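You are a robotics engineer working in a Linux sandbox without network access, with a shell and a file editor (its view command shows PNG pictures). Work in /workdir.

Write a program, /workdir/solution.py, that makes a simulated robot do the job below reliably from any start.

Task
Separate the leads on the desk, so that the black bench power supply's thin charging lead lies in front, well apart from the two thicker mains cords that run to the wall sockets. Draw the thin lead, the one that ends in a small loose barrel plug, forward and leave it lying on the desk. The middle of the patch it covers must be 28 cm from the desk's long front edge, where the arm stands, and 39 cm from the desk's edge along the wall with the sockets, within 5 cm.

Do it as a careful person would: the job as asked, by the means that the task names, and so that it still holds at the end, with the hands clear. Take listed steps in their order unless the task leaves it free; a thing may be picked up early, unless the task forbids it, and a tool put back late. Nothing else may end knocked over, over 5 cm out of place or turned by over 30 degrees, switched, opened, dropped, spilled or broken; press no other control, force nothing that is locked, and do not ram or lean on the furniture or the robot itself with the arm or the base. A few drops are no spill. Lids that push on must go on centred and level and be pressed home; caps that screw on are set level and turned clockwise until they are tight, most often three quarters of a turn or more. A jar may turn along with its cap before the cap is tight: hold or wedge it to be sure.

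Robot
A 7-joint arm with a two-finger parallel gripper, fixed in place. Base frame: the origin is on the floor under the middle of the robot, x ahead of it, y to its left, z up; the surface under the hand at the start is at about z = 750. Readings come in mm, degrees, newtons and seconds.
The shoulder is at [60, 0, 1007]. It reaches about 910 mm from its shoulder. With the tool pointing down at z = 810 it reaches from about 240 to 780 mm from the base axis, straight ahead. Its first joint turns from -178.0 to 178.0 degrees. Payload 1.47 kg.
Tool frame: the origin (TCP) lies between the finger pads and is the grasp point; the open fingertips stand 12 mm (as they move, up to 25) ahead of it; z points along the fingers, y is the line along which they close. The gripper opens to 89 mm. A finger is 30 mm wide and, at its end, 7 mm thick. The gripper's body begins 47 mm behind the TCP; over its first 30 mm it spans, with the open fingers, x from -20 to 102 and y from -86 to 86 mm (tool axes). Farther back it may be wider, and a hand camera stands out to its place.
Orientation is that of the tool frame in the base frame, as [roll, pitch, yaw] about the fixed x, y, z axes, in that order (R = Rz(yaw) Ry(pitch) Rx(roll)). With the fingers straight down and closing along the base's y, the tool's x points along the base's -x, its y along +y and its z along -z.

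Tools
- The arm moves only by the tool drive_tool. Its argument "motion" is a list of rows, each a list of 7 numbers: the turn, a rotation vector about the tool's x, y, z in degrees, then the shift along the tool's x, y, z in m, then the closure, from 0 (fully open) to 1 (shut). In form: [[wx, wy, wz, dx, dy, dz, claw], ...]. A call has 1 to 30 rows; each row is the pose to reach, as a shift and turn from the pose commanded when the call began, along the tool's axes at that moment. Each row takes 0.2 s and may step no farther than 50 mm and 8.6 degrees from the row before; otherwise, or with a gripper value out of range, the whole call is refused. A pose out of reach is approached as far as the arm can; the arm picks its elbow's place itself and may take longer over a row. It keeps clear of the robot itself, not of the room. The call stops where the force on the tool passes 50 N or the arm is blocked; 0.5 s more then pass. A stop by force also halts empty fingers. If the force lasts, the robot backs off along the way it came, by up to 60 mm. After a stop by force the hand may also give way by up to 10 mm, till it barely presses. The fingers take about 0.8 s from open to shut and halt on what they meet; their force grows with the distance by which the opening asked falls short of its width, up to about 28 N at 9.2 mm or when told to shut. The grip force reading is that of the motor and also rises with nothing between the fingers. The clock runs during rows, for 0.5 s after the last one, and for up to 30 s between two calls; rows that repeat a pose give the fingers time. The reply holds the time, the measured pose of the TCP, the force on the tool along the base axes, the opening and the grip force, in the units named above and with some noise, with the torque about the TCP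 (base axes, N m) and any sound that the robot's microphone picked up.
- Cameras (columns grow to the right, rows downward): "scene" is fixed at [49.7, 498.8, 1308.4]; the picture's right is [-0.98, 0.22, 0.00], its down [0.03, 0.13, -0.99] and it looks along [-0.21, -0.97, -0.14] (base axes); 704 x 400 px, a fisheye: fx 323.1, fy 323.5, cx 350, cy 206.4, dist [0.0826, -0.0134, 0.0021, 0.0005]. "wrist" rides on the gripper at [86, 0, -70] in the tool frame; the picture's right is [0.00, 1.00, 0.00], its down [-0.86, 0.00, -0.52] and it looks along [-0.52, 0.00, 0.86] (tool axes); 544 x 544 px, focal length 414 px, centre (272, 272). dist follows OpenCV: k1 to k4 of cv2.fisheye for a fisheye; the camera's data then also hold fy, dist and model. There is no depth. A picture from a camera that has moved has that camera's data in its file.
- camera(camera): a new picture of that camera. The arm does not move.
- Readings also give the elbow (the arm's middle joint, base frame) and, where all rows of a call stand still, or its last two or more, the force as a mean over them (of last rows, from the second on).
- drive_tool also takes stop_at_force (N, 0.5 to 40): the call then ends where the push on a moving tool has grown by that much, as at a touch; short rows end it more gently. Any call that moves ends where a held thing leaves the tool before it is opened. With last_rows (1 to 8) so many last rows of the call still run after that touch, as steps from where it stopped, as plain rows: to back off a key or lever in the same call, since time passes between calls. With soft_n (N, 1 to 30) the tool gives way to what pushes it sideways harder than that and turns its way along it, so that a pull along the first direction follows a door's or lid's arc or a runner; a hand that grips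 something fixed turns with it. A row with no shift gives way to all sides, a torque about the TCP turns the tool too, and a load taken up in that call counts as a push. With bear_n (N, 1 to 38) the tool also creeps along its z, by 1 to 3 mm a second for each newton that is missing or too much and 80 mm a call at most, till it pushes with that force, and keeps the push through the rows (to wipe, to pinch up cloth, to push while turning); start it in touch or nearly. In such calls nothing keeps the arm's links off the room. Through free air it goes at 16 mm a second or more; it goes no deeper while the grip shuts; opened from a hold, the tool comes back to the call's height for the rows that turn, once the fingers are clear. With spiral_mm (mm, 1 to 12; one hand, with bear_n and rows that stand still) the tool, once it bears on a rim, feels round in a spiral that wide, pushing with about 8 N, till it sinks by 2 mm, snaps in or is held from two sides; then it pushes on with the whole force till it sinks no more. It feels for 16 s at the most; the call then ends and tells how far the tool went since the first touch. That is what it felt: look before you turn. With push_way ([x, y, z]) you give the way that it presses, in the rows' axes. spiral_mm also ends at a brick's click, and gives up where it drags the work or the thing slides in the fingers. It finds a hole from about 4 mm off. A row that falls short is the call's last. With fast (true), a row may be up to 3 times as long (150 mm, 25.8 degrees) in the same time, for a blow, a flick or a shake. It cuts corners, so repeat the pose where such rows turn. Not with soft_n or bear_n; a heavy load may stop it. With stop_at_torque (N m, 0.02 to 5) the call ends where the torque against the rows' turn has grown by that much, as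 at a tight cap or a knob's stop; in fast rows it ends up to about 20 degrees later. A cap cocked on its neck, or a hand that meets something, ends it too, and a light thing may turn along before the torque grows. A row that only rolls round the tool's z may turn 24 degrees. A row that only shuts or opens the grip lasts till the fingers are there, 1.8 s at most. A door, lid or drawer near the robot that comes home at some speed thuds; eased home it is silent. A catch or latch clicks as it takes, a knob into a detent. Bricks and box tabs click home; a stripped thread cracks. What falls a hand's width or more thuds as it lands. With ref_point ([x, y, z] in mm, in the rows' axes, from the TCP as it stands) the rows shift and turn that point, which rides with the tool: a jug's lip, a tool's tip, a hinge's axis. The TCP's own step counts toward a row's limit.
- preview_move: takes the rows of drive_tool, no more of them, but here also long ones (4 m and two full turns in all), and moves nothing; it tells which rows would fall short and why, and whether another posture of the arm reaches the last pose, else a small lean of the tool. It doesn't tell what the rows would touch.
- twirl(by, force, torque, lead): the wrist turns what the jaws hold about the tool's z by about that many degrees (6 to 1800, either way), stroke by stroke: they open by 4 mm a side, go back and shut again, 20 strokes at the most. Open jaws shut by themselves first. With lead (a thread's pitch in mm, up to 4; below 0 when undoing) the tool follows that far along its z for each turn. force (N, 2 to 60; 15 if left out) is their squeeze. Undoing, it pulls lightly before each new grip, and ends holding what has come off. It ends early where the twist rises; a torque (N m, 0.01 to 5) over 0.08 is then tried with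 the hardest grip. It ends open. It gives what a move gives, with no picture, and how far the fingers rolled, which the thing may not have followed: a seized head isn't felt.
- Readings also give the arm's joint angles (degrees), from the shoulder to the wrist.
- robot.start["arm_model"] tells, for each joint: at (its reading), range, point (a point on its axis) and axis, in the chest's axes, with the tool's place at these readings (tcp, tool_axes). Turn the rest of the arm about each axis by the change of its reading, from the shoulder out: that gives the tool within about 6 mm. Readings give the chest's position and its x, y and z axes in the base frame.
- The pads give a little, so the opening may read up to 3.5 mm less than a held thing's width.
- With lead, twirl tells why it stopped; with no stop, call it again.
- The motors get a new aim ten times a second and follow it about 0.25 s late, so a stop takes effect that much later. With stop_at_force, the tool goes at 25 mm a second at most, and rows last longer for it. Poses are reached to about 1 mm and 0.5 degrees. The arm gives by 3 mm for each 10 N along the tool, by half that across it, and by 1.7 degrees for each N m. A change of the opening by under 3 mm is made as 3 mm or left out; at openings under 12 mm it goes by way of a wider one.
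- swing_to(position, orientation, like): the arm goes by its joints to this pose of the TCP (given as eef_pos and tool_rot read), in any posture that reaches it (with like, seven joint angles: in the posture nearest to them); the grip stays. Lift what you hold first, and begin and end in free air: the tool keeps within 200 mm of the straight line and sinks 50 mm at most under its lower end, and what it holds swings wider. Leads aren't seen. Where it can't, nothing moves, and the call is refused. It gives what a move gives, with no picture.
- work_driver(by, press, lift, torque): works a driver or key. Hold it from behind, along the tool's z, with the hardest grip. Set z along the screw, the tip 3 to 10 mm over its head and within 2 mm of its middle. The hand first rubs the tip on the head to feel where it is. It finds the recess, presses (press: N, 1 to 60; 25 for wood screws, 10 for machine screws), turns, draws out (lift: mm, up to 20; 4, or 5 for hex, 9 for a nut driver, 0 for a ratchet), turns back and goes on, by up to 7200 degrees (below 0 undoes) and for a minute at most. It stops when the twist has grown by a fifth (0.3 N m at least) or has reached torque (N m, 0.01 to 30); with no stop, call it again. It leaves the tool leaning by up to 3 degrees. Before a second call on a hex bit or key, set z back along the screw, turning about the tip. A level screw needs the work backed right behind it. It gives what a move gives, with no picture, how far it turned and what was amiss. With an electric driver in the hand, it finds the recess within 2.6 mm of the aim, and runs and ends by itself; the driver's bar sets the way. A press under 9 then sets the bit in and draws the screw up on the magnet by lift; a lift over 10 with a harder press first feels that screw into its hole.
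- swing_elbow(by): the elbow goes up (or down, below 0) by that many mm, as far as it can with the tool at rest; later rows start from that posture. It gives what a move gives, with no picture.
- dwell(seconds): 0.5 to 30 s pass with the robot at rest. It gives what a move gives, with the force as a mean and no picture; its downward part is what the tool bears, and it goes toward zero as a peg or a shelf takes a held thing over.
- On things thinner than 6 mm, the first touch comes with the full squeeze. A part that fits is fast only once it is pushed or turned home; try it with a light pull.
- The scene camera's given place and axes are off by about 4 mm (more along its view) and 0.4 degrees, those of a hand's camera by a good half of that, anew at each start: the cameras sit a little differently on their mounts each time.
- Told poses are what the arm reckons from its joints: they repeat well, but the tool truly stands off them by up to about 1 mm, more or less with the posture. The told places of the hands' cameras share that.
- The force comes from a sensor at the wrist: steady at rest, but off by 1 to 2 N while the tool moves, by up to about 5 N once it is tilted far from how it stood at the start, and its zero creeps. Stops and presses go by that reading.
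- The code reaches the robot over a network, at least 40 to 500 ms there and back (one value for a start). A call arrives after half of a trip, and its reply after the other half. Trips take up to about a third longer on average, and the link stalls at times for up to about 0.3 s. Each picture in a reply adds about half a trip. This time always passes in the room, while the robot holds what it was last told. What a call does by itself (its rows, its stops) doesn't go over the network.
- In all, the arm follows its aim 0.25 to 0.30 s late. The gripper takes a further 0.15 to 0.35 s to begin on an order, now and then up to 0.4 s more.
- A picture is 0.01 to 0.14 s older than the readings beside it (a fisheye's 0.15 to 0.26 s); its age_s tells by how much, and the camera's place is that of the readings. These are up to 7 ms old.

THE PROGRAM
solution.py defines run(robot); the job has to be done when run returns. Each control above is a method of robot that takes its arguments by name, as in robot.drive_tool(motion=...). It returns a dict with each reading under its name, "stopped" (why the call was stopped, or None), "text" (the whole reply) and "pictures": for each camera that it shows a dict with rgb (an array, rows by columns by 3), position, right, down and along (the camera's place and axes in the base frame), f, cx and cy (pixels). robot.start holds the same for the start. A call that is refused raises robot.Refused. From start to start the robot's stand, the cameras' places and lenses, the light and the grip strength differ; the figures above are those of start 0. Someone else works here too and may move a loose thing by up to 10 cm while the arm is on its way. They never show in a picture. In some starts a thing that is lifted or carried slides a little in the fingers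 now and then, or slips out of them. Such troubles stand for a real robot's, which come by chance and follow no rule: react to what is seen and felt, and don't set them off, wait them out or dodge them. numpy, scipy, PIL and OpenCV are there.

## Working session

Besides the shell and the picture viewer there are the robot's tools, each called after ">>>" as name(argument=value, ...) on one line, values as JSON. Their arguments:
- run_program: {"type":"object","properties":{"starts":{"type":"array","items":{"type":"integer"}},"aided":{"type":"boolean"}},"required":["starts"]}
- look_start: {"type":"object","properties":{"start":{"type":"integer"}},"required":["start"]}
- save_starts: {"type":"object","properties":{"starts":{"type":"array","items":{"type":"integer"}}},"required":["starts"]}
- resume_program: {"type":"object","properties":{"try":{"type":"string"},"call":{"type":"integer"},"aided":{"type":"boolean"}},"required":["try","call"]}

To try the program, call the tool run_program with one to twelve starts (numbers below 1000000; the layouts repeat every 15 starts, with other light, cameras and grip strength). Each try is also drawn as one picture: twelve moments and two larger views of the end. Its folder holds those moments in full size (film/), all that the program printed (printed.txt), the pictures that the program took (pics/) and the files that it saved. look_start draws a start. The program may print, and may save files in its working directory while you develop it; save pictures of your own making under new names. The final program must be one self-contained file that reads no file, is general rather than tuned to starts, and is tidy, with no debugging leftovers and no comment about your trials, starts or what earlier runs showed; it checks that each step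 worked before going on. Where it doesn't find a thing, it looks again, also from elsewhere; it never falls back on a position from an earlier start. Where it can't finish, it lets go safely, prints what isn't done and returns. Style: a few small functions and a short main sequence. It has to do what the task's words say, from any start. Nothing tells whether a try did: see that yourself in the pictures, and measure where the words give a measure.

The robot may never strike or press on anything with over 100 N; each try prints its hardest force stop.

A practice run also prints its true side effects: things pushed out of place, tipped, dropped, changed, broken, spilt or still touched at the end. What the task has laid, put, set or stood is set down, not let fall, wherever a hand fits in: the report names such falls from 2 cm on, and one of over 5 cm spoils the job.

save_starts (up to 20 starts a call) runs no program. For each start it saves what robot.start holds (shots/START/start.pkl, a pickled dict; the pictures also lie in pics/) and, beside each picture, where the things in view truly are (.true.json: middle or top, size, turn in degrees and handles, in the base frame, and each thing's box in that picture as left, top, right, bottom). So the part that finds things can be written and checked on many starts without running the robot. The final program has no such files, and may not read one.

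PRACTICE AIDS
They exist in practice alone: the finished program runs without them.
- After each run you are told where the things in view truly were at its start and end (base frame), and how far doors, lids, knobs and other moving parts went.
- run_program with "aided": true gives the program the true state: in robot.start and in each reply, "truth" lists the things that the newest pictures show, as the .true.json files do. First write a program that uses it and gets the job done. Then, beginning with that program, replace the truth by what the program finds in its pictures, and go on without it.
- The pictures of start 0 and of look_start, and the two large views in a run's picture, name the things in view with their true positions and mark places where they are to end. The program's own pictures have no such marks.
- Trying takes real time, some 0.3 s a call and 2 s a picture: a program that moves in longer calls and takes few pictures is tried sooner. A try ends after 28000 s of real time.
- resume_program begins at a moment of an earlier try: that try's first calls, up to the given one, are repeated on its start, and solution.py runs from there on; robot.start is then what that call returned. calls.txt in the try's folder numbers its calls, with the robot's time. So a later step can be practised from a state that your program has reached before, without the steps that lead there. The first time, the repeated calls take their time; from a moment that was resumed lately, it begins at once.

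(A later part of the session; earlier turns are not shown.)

```bash
mkdir -p /workdir/dev; cd /workdir; cat > dev/util.py <<'E'
import numpy as np, cv2, pickle, json
from PIL import Image
def project(cam,P):
    d=np.asarray(P,float)-np.asarray(cam['position'])
    x=d@np.asarray(cam['right']);y=d@np.asarray(cam['down']);z=d@np.asarray(cam['along'])
    if cam.get('model')=='fisheye':
        r=np.hypot(x,y)+1e-9;t=np.arctan2(r,z);k=cam['dist']
        td=t*(1+k[0]*t**2+k[1]*t**4+k[2]*t**6+k[3]*t**8)
        return np.stack([cam['cx']+cam['f']*td*x/r,cam['cy']+cam['fy']*td*y/r],-1)
    z=np.where(z>1,z,1e-3)
    return np.stack([cam['cx']+cam['f']*x/z,cam['cy']+cam['f']*y/z],-1)
# desk frames from truth (corner of reported top)
def frame(start):
    k=start%15%3
    top,yaw=[((570,250),-90),((297,651),-45),((261,615),-45)][k]
    a=np.radians(yaw+90);u=np.array([np.cos(a),np.sin(a)]);v=np.array([-u[1],u[0]])
    return np.array(top)-300*u-650*v,u,v
def ortho(cam,fr,ur=(-100,800),vr=(-100,800),res=1.0,z=750):
    o,u,v=fr
    U,V=np.meshgrid(np.arange(*ur,res),np.arange(*vr,res),indexing='ij')
    P=np.concatenate([o+U[...,None]*u+V[...,None]*v,np.full(U.shape+(1,),z)],-1)
    p=project(cam,P).astype(np.float32)
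    return cv2.remap(cam['rgb'],p[...,0],p[...,1],cv2.INTER_LINEAR)
def grid(im,ur=(-100,800),vr=(-100,800),res=1.0,step=100):
    im=im.copy()
    for a in range(int(np.ceil(ur[0]/step))*step,ur[1],step):
        r=int((a-ur[0])/res);im[r,::3]=(0,255,255);cv2.putText(im,str(a),(2,r-2),0,.4,(0,255,255))
    for a in range(int(np.ceil(vr[0]/step))*step,vr[1],step):
        c=int((a-vr[0])/res);im[::3,c]=(0,255,255);cv2.putText(im,str(a),(c+2,12),0,.4,(0,255,255))
    return im
def loadcam(p):
    c=json.load(open(p+'.json'));c={k:(np.array(v) if isinstance(v,list) else v) for k,v in c.items()}
    c['rgb']=np.array(Image.open(p+'.png').convert('RGB'));return c
def start(i): return pickle.load(open(f'/workdir/shots/{i}/start.pkl','rb'))
E
cd dev; python3 -c "
from util import *
a=[grid(ortho(start(i)['pictures'][c],frame(i))) for i,c in [(4,'wrist'),(1,'wrist'),(9,'wrist'),(10,'scene')]]
Image.fromarray(np.vstack([np.hstack(a[:2]),np.hstack(a[2:])])).save('../pics/o.png')
"
```

```text
(no output)
```

View /workdir/pics/o.png

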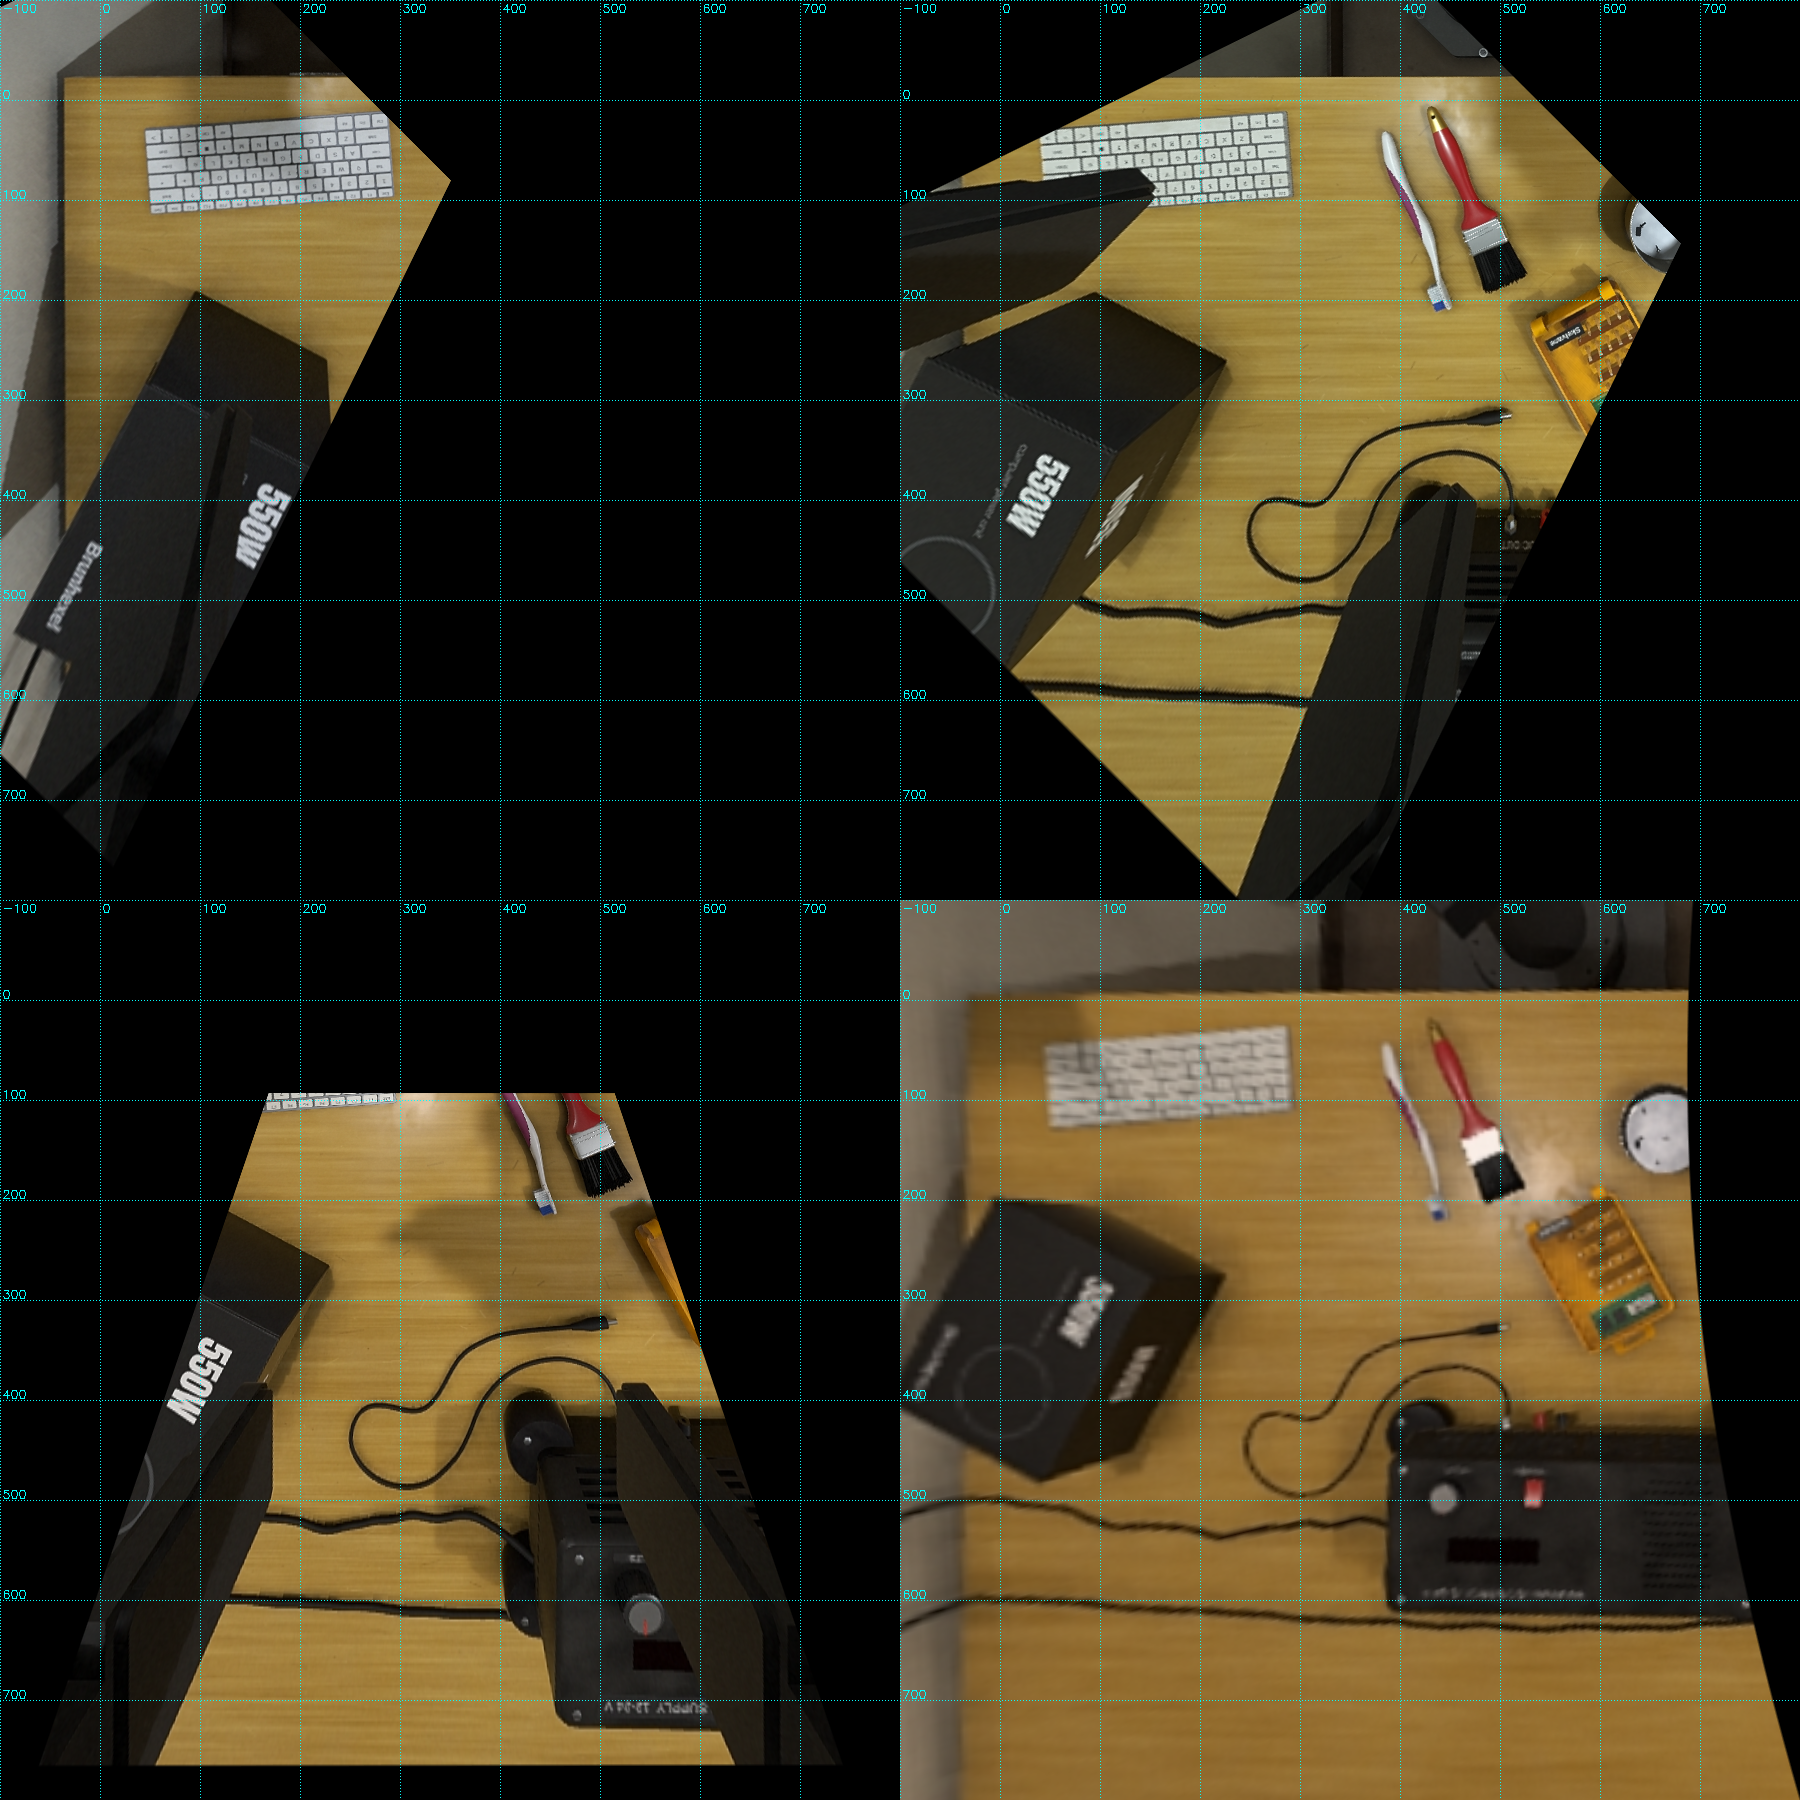

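```bash
cd /workdir; cat > dev/base.py <<'E'
import numpy as np, cv2, pickle
from scipy.spatial.transform import Rotation as Rot

class Arm:
    def __init__(s, robot):
        s.r=robot; s.last=robot.start; s.claw=0.0
    @property
    def p(s): return np.array(s.last['eef_pos'],float)
    @property
    def R(s): return Rot.from_euler('xyz',s.last['tool_rot'],degrees=True)
    def rows(s,p,R,claw,step):
        d=s.R.inv().apply(np.array(p)-s.p); w=np.degrees((s.R.inv()*R).as_rotvec())
        n=int(max(1,np.ceil(np.linalg.norm(d)/step),np.ceil(np.linalg.norm(w)/8)))
        return [[*(w*k/n),*(d*k/n/1000),claw] for k in range(1,n+1)]
    def move(s,p,R=None,claw=None,step=40,**kw):
        if claw is not None: s.claw=claw
        R=s.R if R is None else R
        while True:
            rows=s.rows(p,R,s.claw,step)
            s.last=s.r.drive_tool(motion=[[float(x) for x in r] for r in rows[:30]],**kw)
            if len(rows)<=30 or s.last['stopped']: break
        print('move',np.round(p),'->',s.last['eef_pos'],s.last['tool_rot'],'F',s.last['force'],'w',s.last['width'],s.last['grip_force'],'stop',s.last['stopped'],'j',s.last['joint angles'],list(s.last['pictures']), 't',s.last['clock'])
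        return s.last
    def grip(s,claw):
        s.claw=claw
        s.last=s.r.drive_tool(motion=[[0,0,0,0,0,0,claw]])
        print('grip',claw,s.last['eef_pos'],'F',s.last['force'],'w',s.last['width'],s.last['grip_force'],s.last['stopped'])
def down(az,tilt=0):
    # fingers down, camera behind looking toward azimuth az; tilt>0 points the fingers toward az
    return Rot.from_euler('z',az,degrees=True)*Rot.from_euler('y',-tilt,degrees=True)*Rot.from_euler('y',180,degrees=True)
def truth_frame(robot):
    l=[t for t in robot.start['truth'] if t['name']=='charging lead'][0]
    k=int(np.argmin([abs(l['centre'][0]-x) for x in (665,562,527)]))
    top,yaw=[((570,250),-90),((297,651),-45),((261,615),-45)][k]
    a=np.radians(yaw+90);u=np.array([np.cos(a),np.sin(a)]);v=np.array([-u[1],u[0]])
    o=np.array(top)-300*u-650*v
    return (lambda U,V,z: np.r_[o+U*u+V*v,z]), yaw+90
E
cat dev/base.py > solution.py; cat >> solution.py <<'E'
def run(robot):
    a=Arm(robot); W,az=truth_frame(robot)
    print([k for k in robot.start], [m for m in dir(robot) if not m.startswith('_')])
    p=a.p; b=np.degrees(np.arctan2(p[1],p[0]))
    a.move([330*np.cos(np.radians(b)),330*np.sin(np.radians(b)),1120])
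    print(a.last['text'])
    a.move(a.p,down(b,-15))
    r=robot.camera(camera='wrist'); print(r['text'], list(r))
    a.move(W(60,400,1150),down(az,-15))
    a.move(W(60,400,1150),down(az-60,-5))
    a.move(W(260,370,1100),down(az,-25))
    a.move(W(260,330,900),down(az,0))
    for claw in (0.0,0.4,0.6,0.7,0.8,1.0):
        a.move(W(250,350,790),down(az,0),claw=claw)
        a.grip(claw)
        a.move(W(250,350,750),step=3,stop_at_force=4)
        print(a.last['text'])
    a.move(W(260,330,900),down(az,0),claw=0)
E
```

```text
(no output)
```

>>> run_program(starts=[1], aided=true)

```text
start 1: the program ran to its end; ended at 47 s after 26 calls; force stops 0; side effects: none; picture: runs/004_start1/film.png
truly, at the start (base frame, mm): charging lead middle [562.0, 519.0, 753.0]; repair desk top [297.0, 651.0, 750.0], turned -45.0 degrees; dusting brush middle [282.0, 379.0, 756.0], turned 68.0 degrees; toothbrush middle [336.0, 360.0, 756.0], turned 66.0 degrees; cross bit middle [288.0, 548.0, 766.0], turned -16.0 degrees; cross bit middle [278.0, 551.0, 766.0], turned -16.0 degrees; cross bit middle [267.0, 554.0, 766.0], turned -16.0 degrees; rubber pad middle [190.0, 524.0, 753.0], turned 40.0 degrees; case screw middle [181.0, 522.0, 753.0], turned -75.0 degrees; cross bit middle [257.0, 557.0, 766.0], turned -16.0 degrees; screw tin middle [162.0, 536.0, 764.0], turned -45.0 degrees; flat bit middle [304.0, 564.0, 766.0], turned -16.0 degrees; flat bit middle [293.0, 567.0, 766.0], turned -16.0 degrees; bit case lid middle [299.0, 591.0, 781.0], turned to -0.0 degrees (shut 0.0, open 125.0); flat bit middle [283.0, 570.0, 766.0], turned -16.0 degrees; flat bit middle [273.0, 573.0, 766.0], turned -16.0 degrees
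truly, at the end (base frame, mm): charging lead middle [562.0, 519.0, 753.0]; repair desk top [297.0, 651.0, 750.0], turned -45.0 degrees; charging plug middle [421.0, 549.0, 756.0], turned 53.0 degrees; toothbrush middle [336.0, 360.0, 756.0], turned 66.0 degrees; carton flap middle [688.0, 275.0, 848.0], turned to -0.0 degrees (shut 0.0, open 120.0); dusting brush middle [282.0, 379.0, 756.0], turned 68.0 degrees; voltage dial middle [526.0, 638.0, 842.0], turned to 0.0 degrees (shut 0.0, open 240.0); power unit carton middle [686.0, 283.0, 799.0], turned 17.0 degrees; spare netbook keyboard middle [470.0, 145.0, 752.0], turned -41.0 degrees; bit case lid middle [299.0, 591.0, 781.0], turned to -0.0 degrees (shut 0.0, open 125.0); power supply switch middle [472.0, 689.0, 837.0], turned to -12.0 degrees (shut -12.0, open 12.0); bit case middle [305.0, 595.0, 760.0], turned -16.0 degrees; bench power supply cord middle [783.0, 449.0, 764.0]; memory module middle [314.0, 632.0, 754.0], turned -16.0 degrees; bench power supply middle [471.0, 738.0, 792.0], turned -46.0 degrees; screw tin middle [162.0, 536.0, 764.0], turned -45.0 degrees
truly, parts that move: bit case lid turns from 0 (shut) to 125 (open) degrees: -0 at the start, -0 to -0 on the way, -0 at the end; voltage dial turns from 0 (shut) to 240 (open) degrees: 0 at the start, 0 to 0 on the way, 0 at the end; carton flap turns from 0 (shut) to 120 (open) degrees: -0 at the start, -0 to -0 on the way, -0 at the end; power supply switch turns from -12 (shut) to 12 (open) degrees: -12 at the start, -12 to -12 on the way, -12 at the end
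 force on the tool changed by as much as was asked; the commanded pose now lies on the row's line, as far along as the tool got
move [474. 404. 790.] -> [473.4, 403.6, 790.1] [179.9, 0.0, -134.9] F [0.1, 0.0, 0.0] w 18.0 0.0 stop None j [25.0, 35.4, 22.1, 101.3, -17.3, 46.7, -169.7] [] t 36.2
grip 0.8 [473.4, 403.5, 790.1] F [0.3, -0.1, 0.0] w 18.0 0.0 None
move [474. 404. 750.] -> [473.4, 404.1, 774.9] [179.9, 0.0, -134.9] F [-0.1, 0.0, 0.5] w 18.0 0.1 stop stopped in row 7: the force on the tool changed by as much as was asked; the commanded pose now lies on the row's line, as far along as the tool got j [25.3, 37.1, 21.7, 101.2, -18.2, 45.1, -169.1] [] t 39.7
clock: 39.7
eef_pos: [473.4, 404.1, 774.9]
tool_rot: [179.9, 0.0, -134.9]
force: [-0.1, 0.0, 0.5]
wrist_torque: [-0.02, 0.01, 0.0]
width: 18.0
grip_force: 0.1
joint angles: [25.3, 37.1, 21.7, 101.2, -18.2, 45.1, -169.1]
elbow: [247.1, 109.9, 1211.0]
joints allow a turn about the tool's z of: [360.0, -30.0]
chest position: [-0.1, -0.0, 1006.9]
chest axes: [[1.0, 0.0, 0.0], [0.0, 1.0, 0.0], [0.0, 0.0, 1.0]]
stopped in row 7: the force on the tool changed by as much as was asked; the commanded pose now lies on the row's line, as far along as the tool got
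move [474. 404. 790.] -> [474.8, 402.8, 789.8] [179.9, 0.0, -134.9] F [0.0, -0.2, -0.2] w 0.0 22.3 stop None j [24.7, 35.6, 22.4, 101.1, -17.6, 46.7, -169.7] [] t 41.3
grip 1.0 [474.8, 402.8, 789.8] F [0.2, -0.1, -0.2] w 0.0 22.2 None
move [474. 404. 750.] -> [473.8, 403.4, 774.1] [179.9, 0.0, -134.9] F [0.0, 0.0, 0.7] w 0.0 22.2 stop stopped in row 8: the force on the tool changed by as much as was asked; the commanded pose now lies on the row's line, as far along as the tool got j [25.0, 37.2, 22.0, 101.3, -18.5, 45.0, -169.0] [] t 44.9
clock: 44.9
eef_pos: [473.8, 403.4, 774.1]
tool_rot: [179.9, 0.0, -134.9]
force: [0.0, 0.0, 0.7]
wrist_torque: [-0.02, 0.02, 0.0]
width: 0.0
grip_force: 22.2
joint angles: [25.0, 37.2, 22.0, 101.3, -18.5, 45.0, -169.0]
elbow: [247.1, 108.9, 1210.8]
joints allow a turn about the tool's z of: [360.0, -30.0]
chest position: [-0.1, -0.0, 1006.9]
chest axes: [[1.0, 0.0, 0.0], [0.0, 1.0, 0.0], [0.0, 0.0, 1.0]]
stopped in row 8: the force on the tool changed by as much as was asked; the commanded pose now lies on the row's line, as far along as the tool got
move [495. 396. 900.] -> [494.0, 396.6, 899.6] [-179.8, -0.1, -135.2] F [-0.3, 0.0, -0.1] w 88.7 0.0 stop None j [21.3, 28.4, 26.0, 93.0, -13.9, 61.9, -173.6] [] t 46.6
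```

```bash
cd /workdir; grep -v '^\(chest\|elbow\|wrist_t\|grip_f\|joints allow\|joint ang\|tool_rot\|clock\|eef_pos\|width\|force\|stopped in\)' runs/004_start1/printed.txt | cut -c1-260; ls runs/004_start1/*; cat runs/004_start1/calls.txt | cut -c1-200
```

```text
['stopped', 'text', 'clock', 'eef_pos', 'tool_rot', 'force', 'wrist_torque', 'width', 'grip_force', 'joint angles', 'elbow', 'chest position', 'chest axes', 'truth', 'pictures', 'arm_model'] ['Refused', 'start']
move [ 195.  267. 1120.] -> [194.5, 266.7, 1120.0] [179.9, 0.2, -179.9] F [-0.1, 0.1, -0.3] w 88.7 0.0 stop None j [60.7, -33.7, 1.8, 122.2, 0.9, 91.3, -117.9] [] t 1.5
move [ 194.  267. 1120.] -> [194.7, 266.7, 1120.0] [179.8, -15.0, -125.9] F [-0.2, 0.0, 0.4] w 88.7 0.0 stop None j [72.2, -20.9, -8.4, 110.5, 0.0, 104.9, -169.4] [] t 3.8
taken ['stopped', 'text', 'taken', 'truth', 'pictures']
move [ 304.  305. 1150.] -> [304.5, 303.6, 1150.1] [-180.0, -15.3, -135.4] F [0.2, 0.4, 0.9] w 88.7 0.1 stop None j [66.0, -1.1, -15.7, 86.1, 1.3, 110.3, -173.9] [] t 5.8
move [ 304.  305. 1150.] -> [303.2, 305.0, 1149.4] [179.8, -5.1, 165.3] F [0.1, 0.3, 0.3] w 88.7 0.1 stop None j [61.2, -13.4, -10.6, 100.4, 2.3, 94.7, -114.2] [] t 8.3
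move [ 467.  425. 1100.] -> [419.1, 388.3, 1113.9] [-177.3, -19.0, -153.2] F [0.2, 0.2, 1.7] w 88.7 0.1 stop None j [47.0, 46.3, -7.7, 22.0, 9.9, 130.9, -161.2] [] t 10.7
move [495. 396. 900.] -> [494.4, 396.6, 900.6] [179.9, 0.1, -135.3] F [0.0, -0.1, 0.0] w 88.7 0.2 stop None j [24.4, 27.6, 21.9, 93.1, -11.2, 61.4, -175.3] [] t 13.2
move [474. 404. 790.] -> [475.0, 404.1, 790.2] [179.9, 0.1, -134.9] F [-0.2, 0.2, 0.0] w 88.7 0.0 stop None j [26.3, 35.3, 20.6, 101.0, -16.0, 46.6, -170.6] [] t 14.7
grip 0.0 [474.0, 404.2, 790.1] F [0.2, 0.1, 0.0] w 88.7 0.1 None
move [474. 404. 750.] -> [473.7, 403.3, 762.0] [179.9, 0.0, -134.9] F [-0.3, 0.2, 0.6] w 88.7 0.1 stop stopped in row 12: the force on the tool changed by as much as was asked; the commanded pose now lies on the row's line, as far along as the tool got j [26.7
move [474. 404. 790.] -> [474.3, 403.4, 790.1] [179.9, 0.0, -134.9] F [-0.2, 0.1, 0.0] w 52.7 0.0 stop None j [25.7, 35.3, 21.2, 101.1, -16.5, 46.6, -170.4] [] t 20.7
grip 0.4 [474.3, 403.4, 790.0] F [-0.2, 0.0, -0.1] w 52.7 0.0 None
move [474. 404. 750.] -> [473.9, 403.3, 772.2] [179.9, 0.0, -134.9] F [-0.2, -0.1, 0.7] w 52.7 0.5 stop stopped in row 8: the force on the tool changed by as much as was asked; the commanded pose now lies on the row's line, as far along as the tool got j [26.1
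move [474. 404. 790.] -> [473.6, 403.6, 789.8] [179.9, 0.0, -134.9] F [-0.1, -0.3, -0.3] w 36.0 0.1 stop None j [25.5, 35.3, 21.5, 101.2, -16.8, 46.6, -170.1] [] t 26.0
grip 0.6 [473.6, 403.6, 789.8] F [0.1, -0.1, -0.4] w 36.0 0.1 None
move [474. 404. 750.] -> [473.9, 403.9, 774.3] [179.9, 0.0, -134.9] F [-0.1, -0.5, 0.4] w 36.0 0.3 stop stopped in row 8: the force on the tool changed by as much as was asked; the commanded pose now lies on the row's line, as far along as the tool got j [25.8
move [474. 404. 790.] -> [473.5, 403.2, 790.6] [-179.7, -0.2, -135.4] F [0.0, -0.2, 0.0] w 26.8 0.1 stop None j [25.7, 35.3, 21.5, 101.0, -17.3, 47.1, -169.1] [] t 31.2
grip 0.7 [473.5, 403.2, 790.5] F [0.0, -0.2, -0.2] w 26.8 0.1 None
move [474. 404. 750.] -> [473.7, 403.2, 775.0] [-179.7, -0.2, -135.4] F [-0.1, -0.2, -0.1] w 26.8 0.1 stop stopped in row 7: the force on the tool changed by as much as was asked; the commanded pose now lies on the row's line, as far along as the tool got j [2
move [474. 404. 790.] -> [473.4, 403.6, 790.1] [179.9, 0.0, -134.9] F [0.1, 0.0, 0.0] w 18.0 0.0 stop None j [25.0, 35.4, 22.1, 101.3, -17.3, 46.7, -169.7] [] t 36.2
grip 0.8 [473.4, 403.5, 790.1] F [0.3, -0.1, 0.0] w 18.0 0.0 None
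move [474. 404. 750.] -> [473.4, 404.1, 774.9] [179.9, 0.0, -134.9] F [-0.1, 0.0, 0.5] w 18.0 0.1 stop stopped in row 7: the force on the tool changed by as much as was asked; the commanded pose now lies on the row's line, as far along as the tool got j [25.3,
move [474. 404. 790.] -> [474.8, 402.8, 789.8] [179.9, 0.0, -134.9] F [0.0, -0.2, -0.2] w 0.0 22.3 stop None j [24.7, 35.6, 22.4, 101.1, -17.6, 46.7, -169.7] [] t 41.3
grip 1.0 [474.8, 402.8, 789.8] F [0.2, -0.1, -0.2] w 0.0 22.2 None
move [474. 404. 750.] -> [473.8, 403.4, 774.1] [179.9, 0.0, -134.9] F [0.0, 0.0, 0.7] w 0.0 22.2 stop stopped in row 8: the force on the tool changed by as much as was asked; the commanded pose now lies on the row's line, as far along as the tool got j [25.0, 
move [495. 396. 900.] -> [494.0, 396.6, 899.6] [-179.8, -0.1, -135.2] F [-0.3, 0.0, -0.1] w 88.7 0.0 stop None j [21.3, 28.4, 26.0, 93.0, -13.9, 61.9, -173.6] [] t 46.6
runs/004_start1/calls.txt
runs/004_start1/film.png
runs/004_start1/printed.txt
runs/004_start1/solution.py

runs/004_start1/film:
00_0s.png
01_6s.png
02_13s.png
03_13s.png
04_19s.png
05_24s.png
06_30s.png
07_35s.png
08_40s.png
09_40s.png
10_45s.png
11_47s.png

runs/004_start1/pics:
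000_scene.json
000_scene.png
000_wrist.json
000_wrist.png
003_wrist.json
003_wrist.png
1 1.5 s drive_tool
2 3.8 s drive_tool
3 4.2 s camera
4 5.8 s drive_tool
5 8.3 s drive_tool
6 10.7 s drive_tool
7 13.2 s drive_tool
8 14.7 s drive_tool
9 15.8 s drive_tool
10 19.0 s drive_tool
11 20.7 s drive_tool
12 21.8 s drive_tool
13 24.3 s drive_tool
14 26.0 s drive_tool
15 27.1 s drive_tool
16 29.5 s drive_tool
17 31.2 s drive_tool
18 32.3 s drive_tool
19 34.5 s drive_tool
20 36.2 s drive_tool
21 37.4 s drive_tool
22 39.7 s drive_tool
23 41.3 s drive_tool
24 42.5 s drive_tool
25 44.9 s drive_tool
26 46.6 s drive_tool
```

View /workdir/runs/004_start1/film.png

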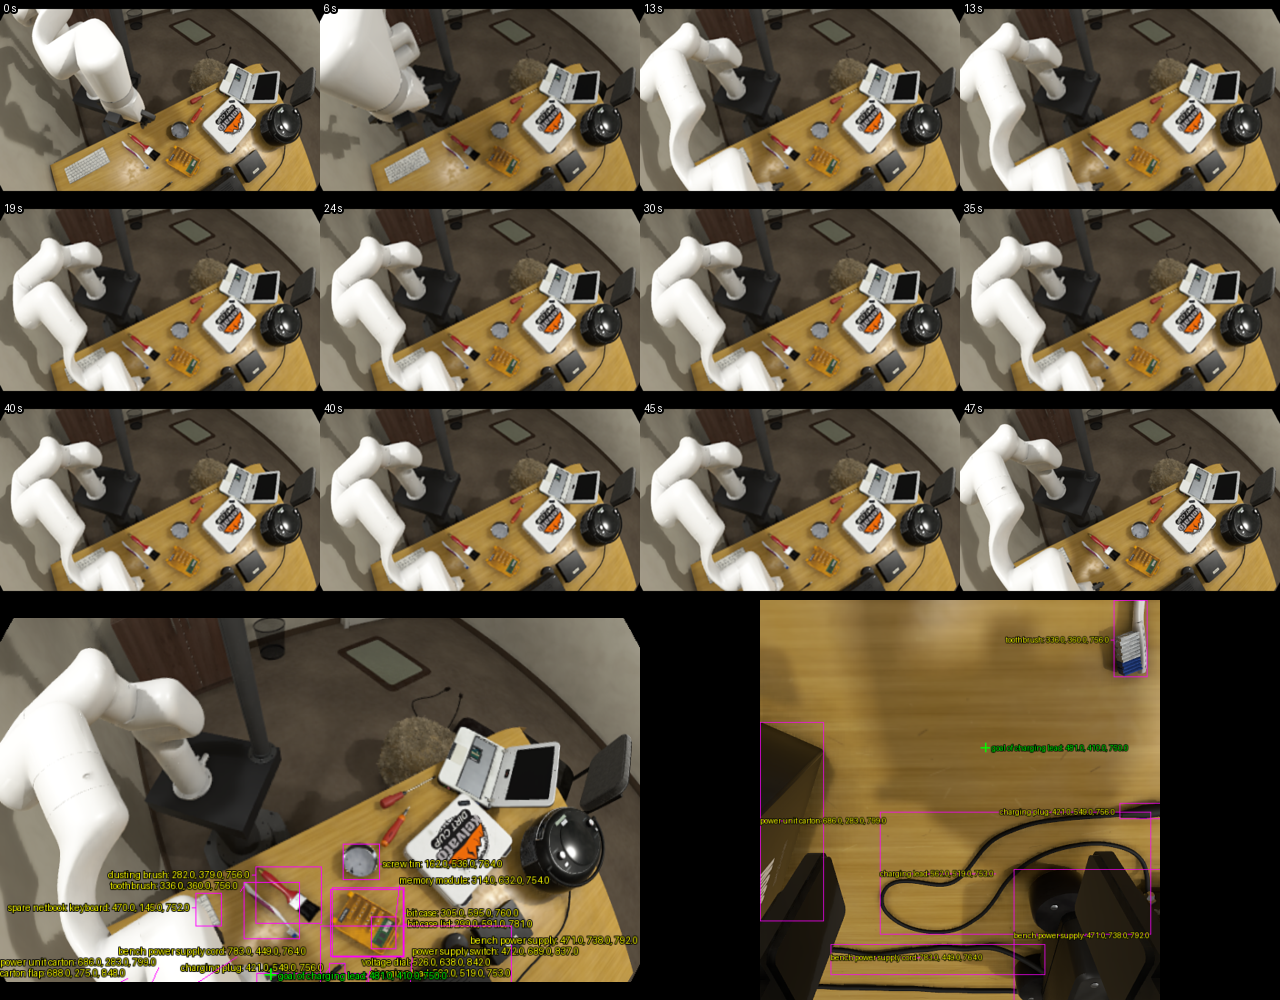

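```bash
cd /workdir; cat >> dev/base.py <<'E'
def swing(a,p,R,like):
    a.last=a.r.swing_to(position=[float(x) for x in p],orientation=[float(x) for x in R.as_euler('xyz',degrees=True)],like=like)
    print('swing',a.last['eef_pos'],a.last['tool_rot'],a.last['joint angles'],a.last['stopped'],a.last['clock'])
def campose(c,az,side=0):
    R=Rot.from_rotvec(np.radians(side)*np.array([np.cos(np.radians(az)),np.sin(np.radians(az)),0]))*down(az+180,-31)
    return np.array(c)-R.apply([86,0,-70]),R
def shot(a):
    r=a.r.camera(camera='wrist')
    for t in r.get('truth',[]):
        if 'charging' in t['name']: print('   TRUTH',t)
def drag(a,W,az,g,gyaw,t,tyaw,lift=6):
    a.move(W(*g,900),down(az+gyaw),claw=0.65)
    a.move(W(*g,790)); shot(a)
    a.move(W(*g,765),step=3,stop_at_force=3)
    z=a.p[2]
    a.move(W(*g,z+1))
    a.grip(1.0); a.grip(1.0)
    a.move(W(*g,z+lift),step=3); shot(a)
    a.move(W(*t,z+lift),down(az+tyaw),step=10); shot(a)
    a.move(W(*t,z+1.5),step=3)
    a.grip(0.7)
    a.move(W(*t,900),step=20)
E
cat dev/base.py > solution.py; cat >> solution.py <<'E'
def run(robot):
    a=Arm(robot); W,az=truth_frame(robot)
    p=a.p; b=np.degrees(np.arctan2(p[1],p[0]))
    e=np.array([np.cos(np.radians(b)),np.sin(np.radians(b)),0])
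    a.move(330*e+[0,0,1100])
    swing(a,*campose(360*e+[0,0,1250],b),[float(b),-30,0,110,0,70,0]); shot(a)
    for side in (-28,28,0):
        a.move(*campose(W(200,400,1250),az,side)); shot(a)
    a.move(*campose(W(330,370,1150),az)); shot(a)
    drag(a,W,az,(403,297),-90,(170,310),-90)
    a.move(*campose(W(300,370,1150),az),claw=0); shot(a)
E
```

```text
(no output)
```

>>> run_program(starts=[9], aided=true)

```text
start 9: the program ran to its end; ended at 38 s after 27 calls; force stops 0; side effects: none; picture: runs/005_start9/film.png
truly, at the start (base frame, mm): charging lead middle [665.0, -31.0, 753.0]; toothbrush middle [392.0, 17.0, 756.0], turned 21.0 degrees; dusting brush middle [368.0, 69.0, 756.0], turned 23.0 degrees; carton flap middle [581.0, -293.0, 848.0], turned to -0.0 degrees (shut 0.0, open 120.0); charging plug middle [586.0, 90.0, 756.0], turned 8.0 degrees; spare netbook keyboard middle [335.0, -230.0, 752.0], turned -86.0 degrees; power unit carton middle [585.0, -285.0, 799.0], turned -28.0 degrees; voltage dial middle [723.0, 78.0, 842.0], turned to 0.0 degrees (shut 0.0, open 240.0); bit case lid middle [529.0, 206.0, 781.0], turned to -0.0 degrees (shut 0.0, open 125.0); bit case middle [537.0, 205.0, 760.0], turned -62.0 degrees; power supply switch middle [721.0, 153.0, 837.0], turned to -12.0 degrees (shut -12.0, open 12.0); bench power supply cord middle [770.0, -237.0, 764.0]; bench power supply middle [755.0, 188.0, 792.0], turned -91.0 degrees
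truly, at the end (base frame, mm): charging lead middle [539.0, -29.0, 753.0]; voltage dial middle [723.0, 78.0, 842.0], turned to 0.0 degrees (shut 0.0, open 240.0); charging plug middle [571.0, 80.0, 756.0], turned -52.0 degrees; toothbrush middle [392.0, 17.0, 756.0], turned 21.0 degrees; carton flap middle [581.0, -293.0, 848.0], turned to -0.0 degrees (shut 0.0, open 120.0); power supply switch middle [721.0, 153.0, 837.0], turned to -12.0 degrees (shut -12.0, open 12.0); dusting brush middle [368.0, 69.0, 756.0], turned 23.0 degrees; cross bit middle [496.0, 174.0, 766.0], turned -62.0 degrees; bit case lid middle [529.0, 206.0, 781.0], turned to -0.0 degrees (shut 0.0, open 125.0); flat bit middle [514.0, 184.0, 766.0], turned -62.0 degrees; cross bit middle [491.0, 183.0, 766.0], turned -62.0 degrees; hex bit middle [532.0, 194.0, 766.0], turned -62.0 degrees; flat bit middle [509.0, 193.0, 766.0], turned -62.0 degrees; cross bit middle [486.0, 193.0, 766.0], turned -62.0 degrees; hex bit middle [527.0, 203.0, 766.0], turned -62.0 degrees; star bit middle [550.0, 204.0, 766.0], turned -62.0 degrees
truly, parts that move: carton flap turns from 0 (shut) to 120 (open) degrees: -0 at the start, -0 to -0 on the way, -0 at the end; voltage dial turns from 0 (shut) to 240 (open) degrees: 0 at the start, 0 to 0 on the way, 0 at the end; bit case lid turns from 0 (shut) to 125 (open) degrees: -0 at the start, -0 to -0 on the way, -0 at the end; power supply switch turns from -12 (shut) to 12 (open) degrees: -12 at the start, -12 to -12 on the way, -12 at the end
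30.8 0.1 stop None j [-6.2, 40.7, -4.0, 88.8, 3.1, 50.3, -100.9] [] t 17.9
   TRUTH {'name': 'charging lead', 'centre': [665.0, -31.0, 753.0], 'corners': [[746.0, -118.0, 752.0], [678.0, 109.0, 770.0], [590.0, 67.0, 756.0], [685.0, -147.0, 752.0]], 'top_z': 770.0}
move [ 673. -103.  765.] -> [673.0, -102.2, 775.5] [179.8, 0.2, 89.7] F [-0.3, -0.2, 0.8] w 30.8 0.2 stop stopped in row 7: the force on the tool changed by as much as was asked; the commanded pose now lies on the row's line, as far along as the tool got j [-6.4, 42.3, -3.8, 88.9, 3.1, 48.8, -100.9] [] t 20.1
move [ 673. -103.  776.] -> [672.6, -103.3, 776.8] [179.8, 0.3, 89.7] F [-0.1, -0.5, 0.2] w 30.8 0.1 stop None j [-6.5, 42.1, -3.8, 89.0, 3.1, 48.8, -101.0] [] t 20.9
grip 1.0 [672.6, -103.3, 776.8] F [-0.2, -0.3, 0.2] w 3.3 27.8 None
grip 1.0 [672.6, -103.3, 776.8] F [0.0, -0.3, 0.3] w 3.3 27.4 None
move [ 673. -103.  782.] -> [672.4, -103.3, 780.9] [179.8, 0.2, 89.7] F [-0.1, -0.5, 0.2] w 3.3 28.5 stop None j [-6.5, 41.6, -3.8, 89.0, 3.1, 49.2, -101.0] [] t 24.2
   TRUTH {'name': 'charging lead', 'centre': [665.0, -30.0, 753.0], 'corners': [[748.0, -120.0, 752.0], [678.0, 109.0, 770.0], [589.0, 67.0, 756.0], [689.0, -147.0, 755.0]], 'top_z': 770.0}
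move [440. -90. 782.] -> [440.6, -90.4, 782.8] [-179.9, 0.1, 90.1] F [-0.1, -0.1, 0.2] w 3.3 27.7 stop None j [-8.6, 6.1, -4.6, 145.2, 0.8, 28.8, -104.0] [] t 29.8
   TRUTH {'name': 'charging lead', 'centre': [539.0, -29.0, 754.0], 'corners': [[678.0, 109.0, 770.0], [654.0, 108.0, 755.0], [443.0, -121.0, 758.0], [535.0, -140.0, 752.0]], 'top_z': 770.0}
move [440. -90. 777.] -> [440.0, -90.0, 776.6] [-179.8, 0.1, 90.2] F [0.0, -0.2, 0.3] w 3.3 27.9 stop None j [-8.6, 7.1, -4.5, 145.4, 0.9, 27.7, -104.1] [] t 30.9
grip 0.7 [439.9, -90.1, 776.6] F [-0.1, -0.2, 0.1] w 26.0 0.1 None
move [440. -90. 900.] -> [440.5, -89.1, 900.4] [179.9, -0.4, 90.2] F [-0.1, -0.2, 0.4] w 26.0 0.1 stop None j [-8.8, -10.0, -4.5, 139.4, -0.5, 50.6, -103.0] [] t 34.5
move [ 532.  -30. 1046.] -> [532.4, -29.4, 1045.0] [179.8, -30.9, 0.2] F [-0.3, -0.1, 0.0] w 88.9 0.0 stop None j [-17.5, -22.3, 12.5, 137.5, 12.5, 34.0, -13.2] [] t 37.7
   TRUTH {'name': 'charging lead', 'centre': [539.0, -29.0, 753.0], 'corners': [[678.0, 109.0, 770.0], [654.0, 108.0, 755.0], [444.0, -122.0, 752.0], [524.0, -143.0, 752.0]], 'top_z': 770.0}
   TRUTH {'name': 'charging plug', 'centre': [571.0, 80.0, 756.0], 'size': [12.0, 10.0, 40.0], 'yaw': -52.0, 'tilt': 90, 'foot_top_z': [750.0, 762.0]}
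```

```bash
cd /workdir; head -12 runs/005_start9/printed.txt | cut -c1-220; cat > dev/sheet.py <<'E'
import sys,glob
from PIL import Image
d=sys.argv[1]; fs=sorted(glob.glob(d+'/pics/*wrist.png'))
n=int(sys.argv[2]) if len(sys.argv)>2 else 4
W=Image.new('RGB',(544*n,544*((len(fs)+n-1)//n)))
for i,f in enumerate(fs): W.paste(Image.open(f),(544*(i%n),544*(i//n)))
W.save('/workdir/pics/sheet.png'); print([f.split('/')[-1] for f in fs])
E
python3 dev/sheet.py runs/005_start9
```

```text
move [ 327.  -42. 1100.] -> [327.4, -42.4, 1099.8] [-179.9, 0.3, -180.0] F [-0.1, 0.1, 0.2] w 88.9 0.0 stop None j [-81.3, -60.7, 35.9, 126.3, 32.3, 105.9, 128.2] [] t 1.6
swing [319.7, -40.9, 1145.9] [-179.9, -30.8, -7.1] [-7.7, -66.4, -1.2, 144.4, -0.4, 71.2, -1.3] None 5.6
   TRUTH {'name': 'charging lead', 'centre': [665.0, -31.0, 753.0], 'corners': [[746.0, -118.0, 752.0], [678.0, 109.0, 770.0], [590.0, 67.0, 756.0], [685.0, -147.0, 752.0]], 'top_z': 770.0}
move [ 432.  -49. 1158.] -> [432.3, -49.4, 1158.3] [148.1, -27.2, 15.5] F [0.0, -0.4, 0.4] w 88.9 0.0 stop None j [-13.2, -45.5, 12.9, 137.7, -17.4, 54.3, -2.8] [] t 7.4
   TRUTH {'name': 'charging lead', 'centre': [665.0, -31.0, 753.0], 'corners': [[746.0, -118.0, 752.0], [678.0, 109.0, 770.0], [590.0, 67.0, 756.0], [685.0, -147.0, 752.0]], 'top_z': 770.0}
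move [ 432.   49. 1158.] -> [432.5, 48.1, 1158.1] [-148.4, -26.9, -15.7] F [0.5, -0.4, -0.1] w 88.9 0.1 stop None j [4.5, -44.1, -7.4, 136.9, 23.8, 56.7, -2.2] [] t 9.7
   TRUTH {'name': 'charging lead', 'centre': [665.0, -31.0, 753.0], 'corners': [[746.0, -118.0, 752.0], [678.0, 109.0, 770.0], [590.0, 67.0, 756.0], [685.0, -147.0, 752.0]], 'top_z': 770.0}
   TRUTH {'name': 'charging plug', 'centre': [586.0, 90.0, 756.0], 'size': [12.0, 10.0, 40.0], 'yaw': 8.0, 'tilt': 90, 'foot_top_z': [750.0, 762.0]}
move [ 432.    0. 1146.] -> [432.4, 0.1, 1145.4] [-180.0, -31.1, 0.1] F [0.2, -0.5, 0.0] w 88.9 0.0 stop None j [-4.1, -44.0, 2.7, 136.3, 3.3, 56.6, -2.8] [] t 11.5
   TRUTH {'name': 'charging lead', 'centre': [665.0, -31.0, 753.0], 'corners': [[746.0, -118.0, 752.0], [678.0, 109.0, 770.0], [590.0, 67.0, 756.0], [685.0, -147.0, 752.0]], 'top_z': 770.0}
   TRUTH {'name': 'charging plug', 'centre': [586.0, 90.0, 756.0], 'size': [12.0, 10.0, 40.0], 'yaw': 8.0, 'tilt': 90, 'foot_top_z': [750.0, 762.0]}
move [ 562.  -30. 1046.] -> [562.7, -29.6, 1045.2] [-179.9, -31.0, 0.1] F [-0.4, -0.2, 0.1] w 88.9 0.1 stop None j [-4.1, -15.8, 0.2, 132.6, 4.0, 32.3, -6.8] [] t 13.4
['000_wrist.png', '004_wrist.png', '006_wrist.png', '008_wrist.png', '011_wrist.png', '013_wrist.png', '017_wrist.png', '024_wrist.png', '027_wrist.png', '033_wrist.png']
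```

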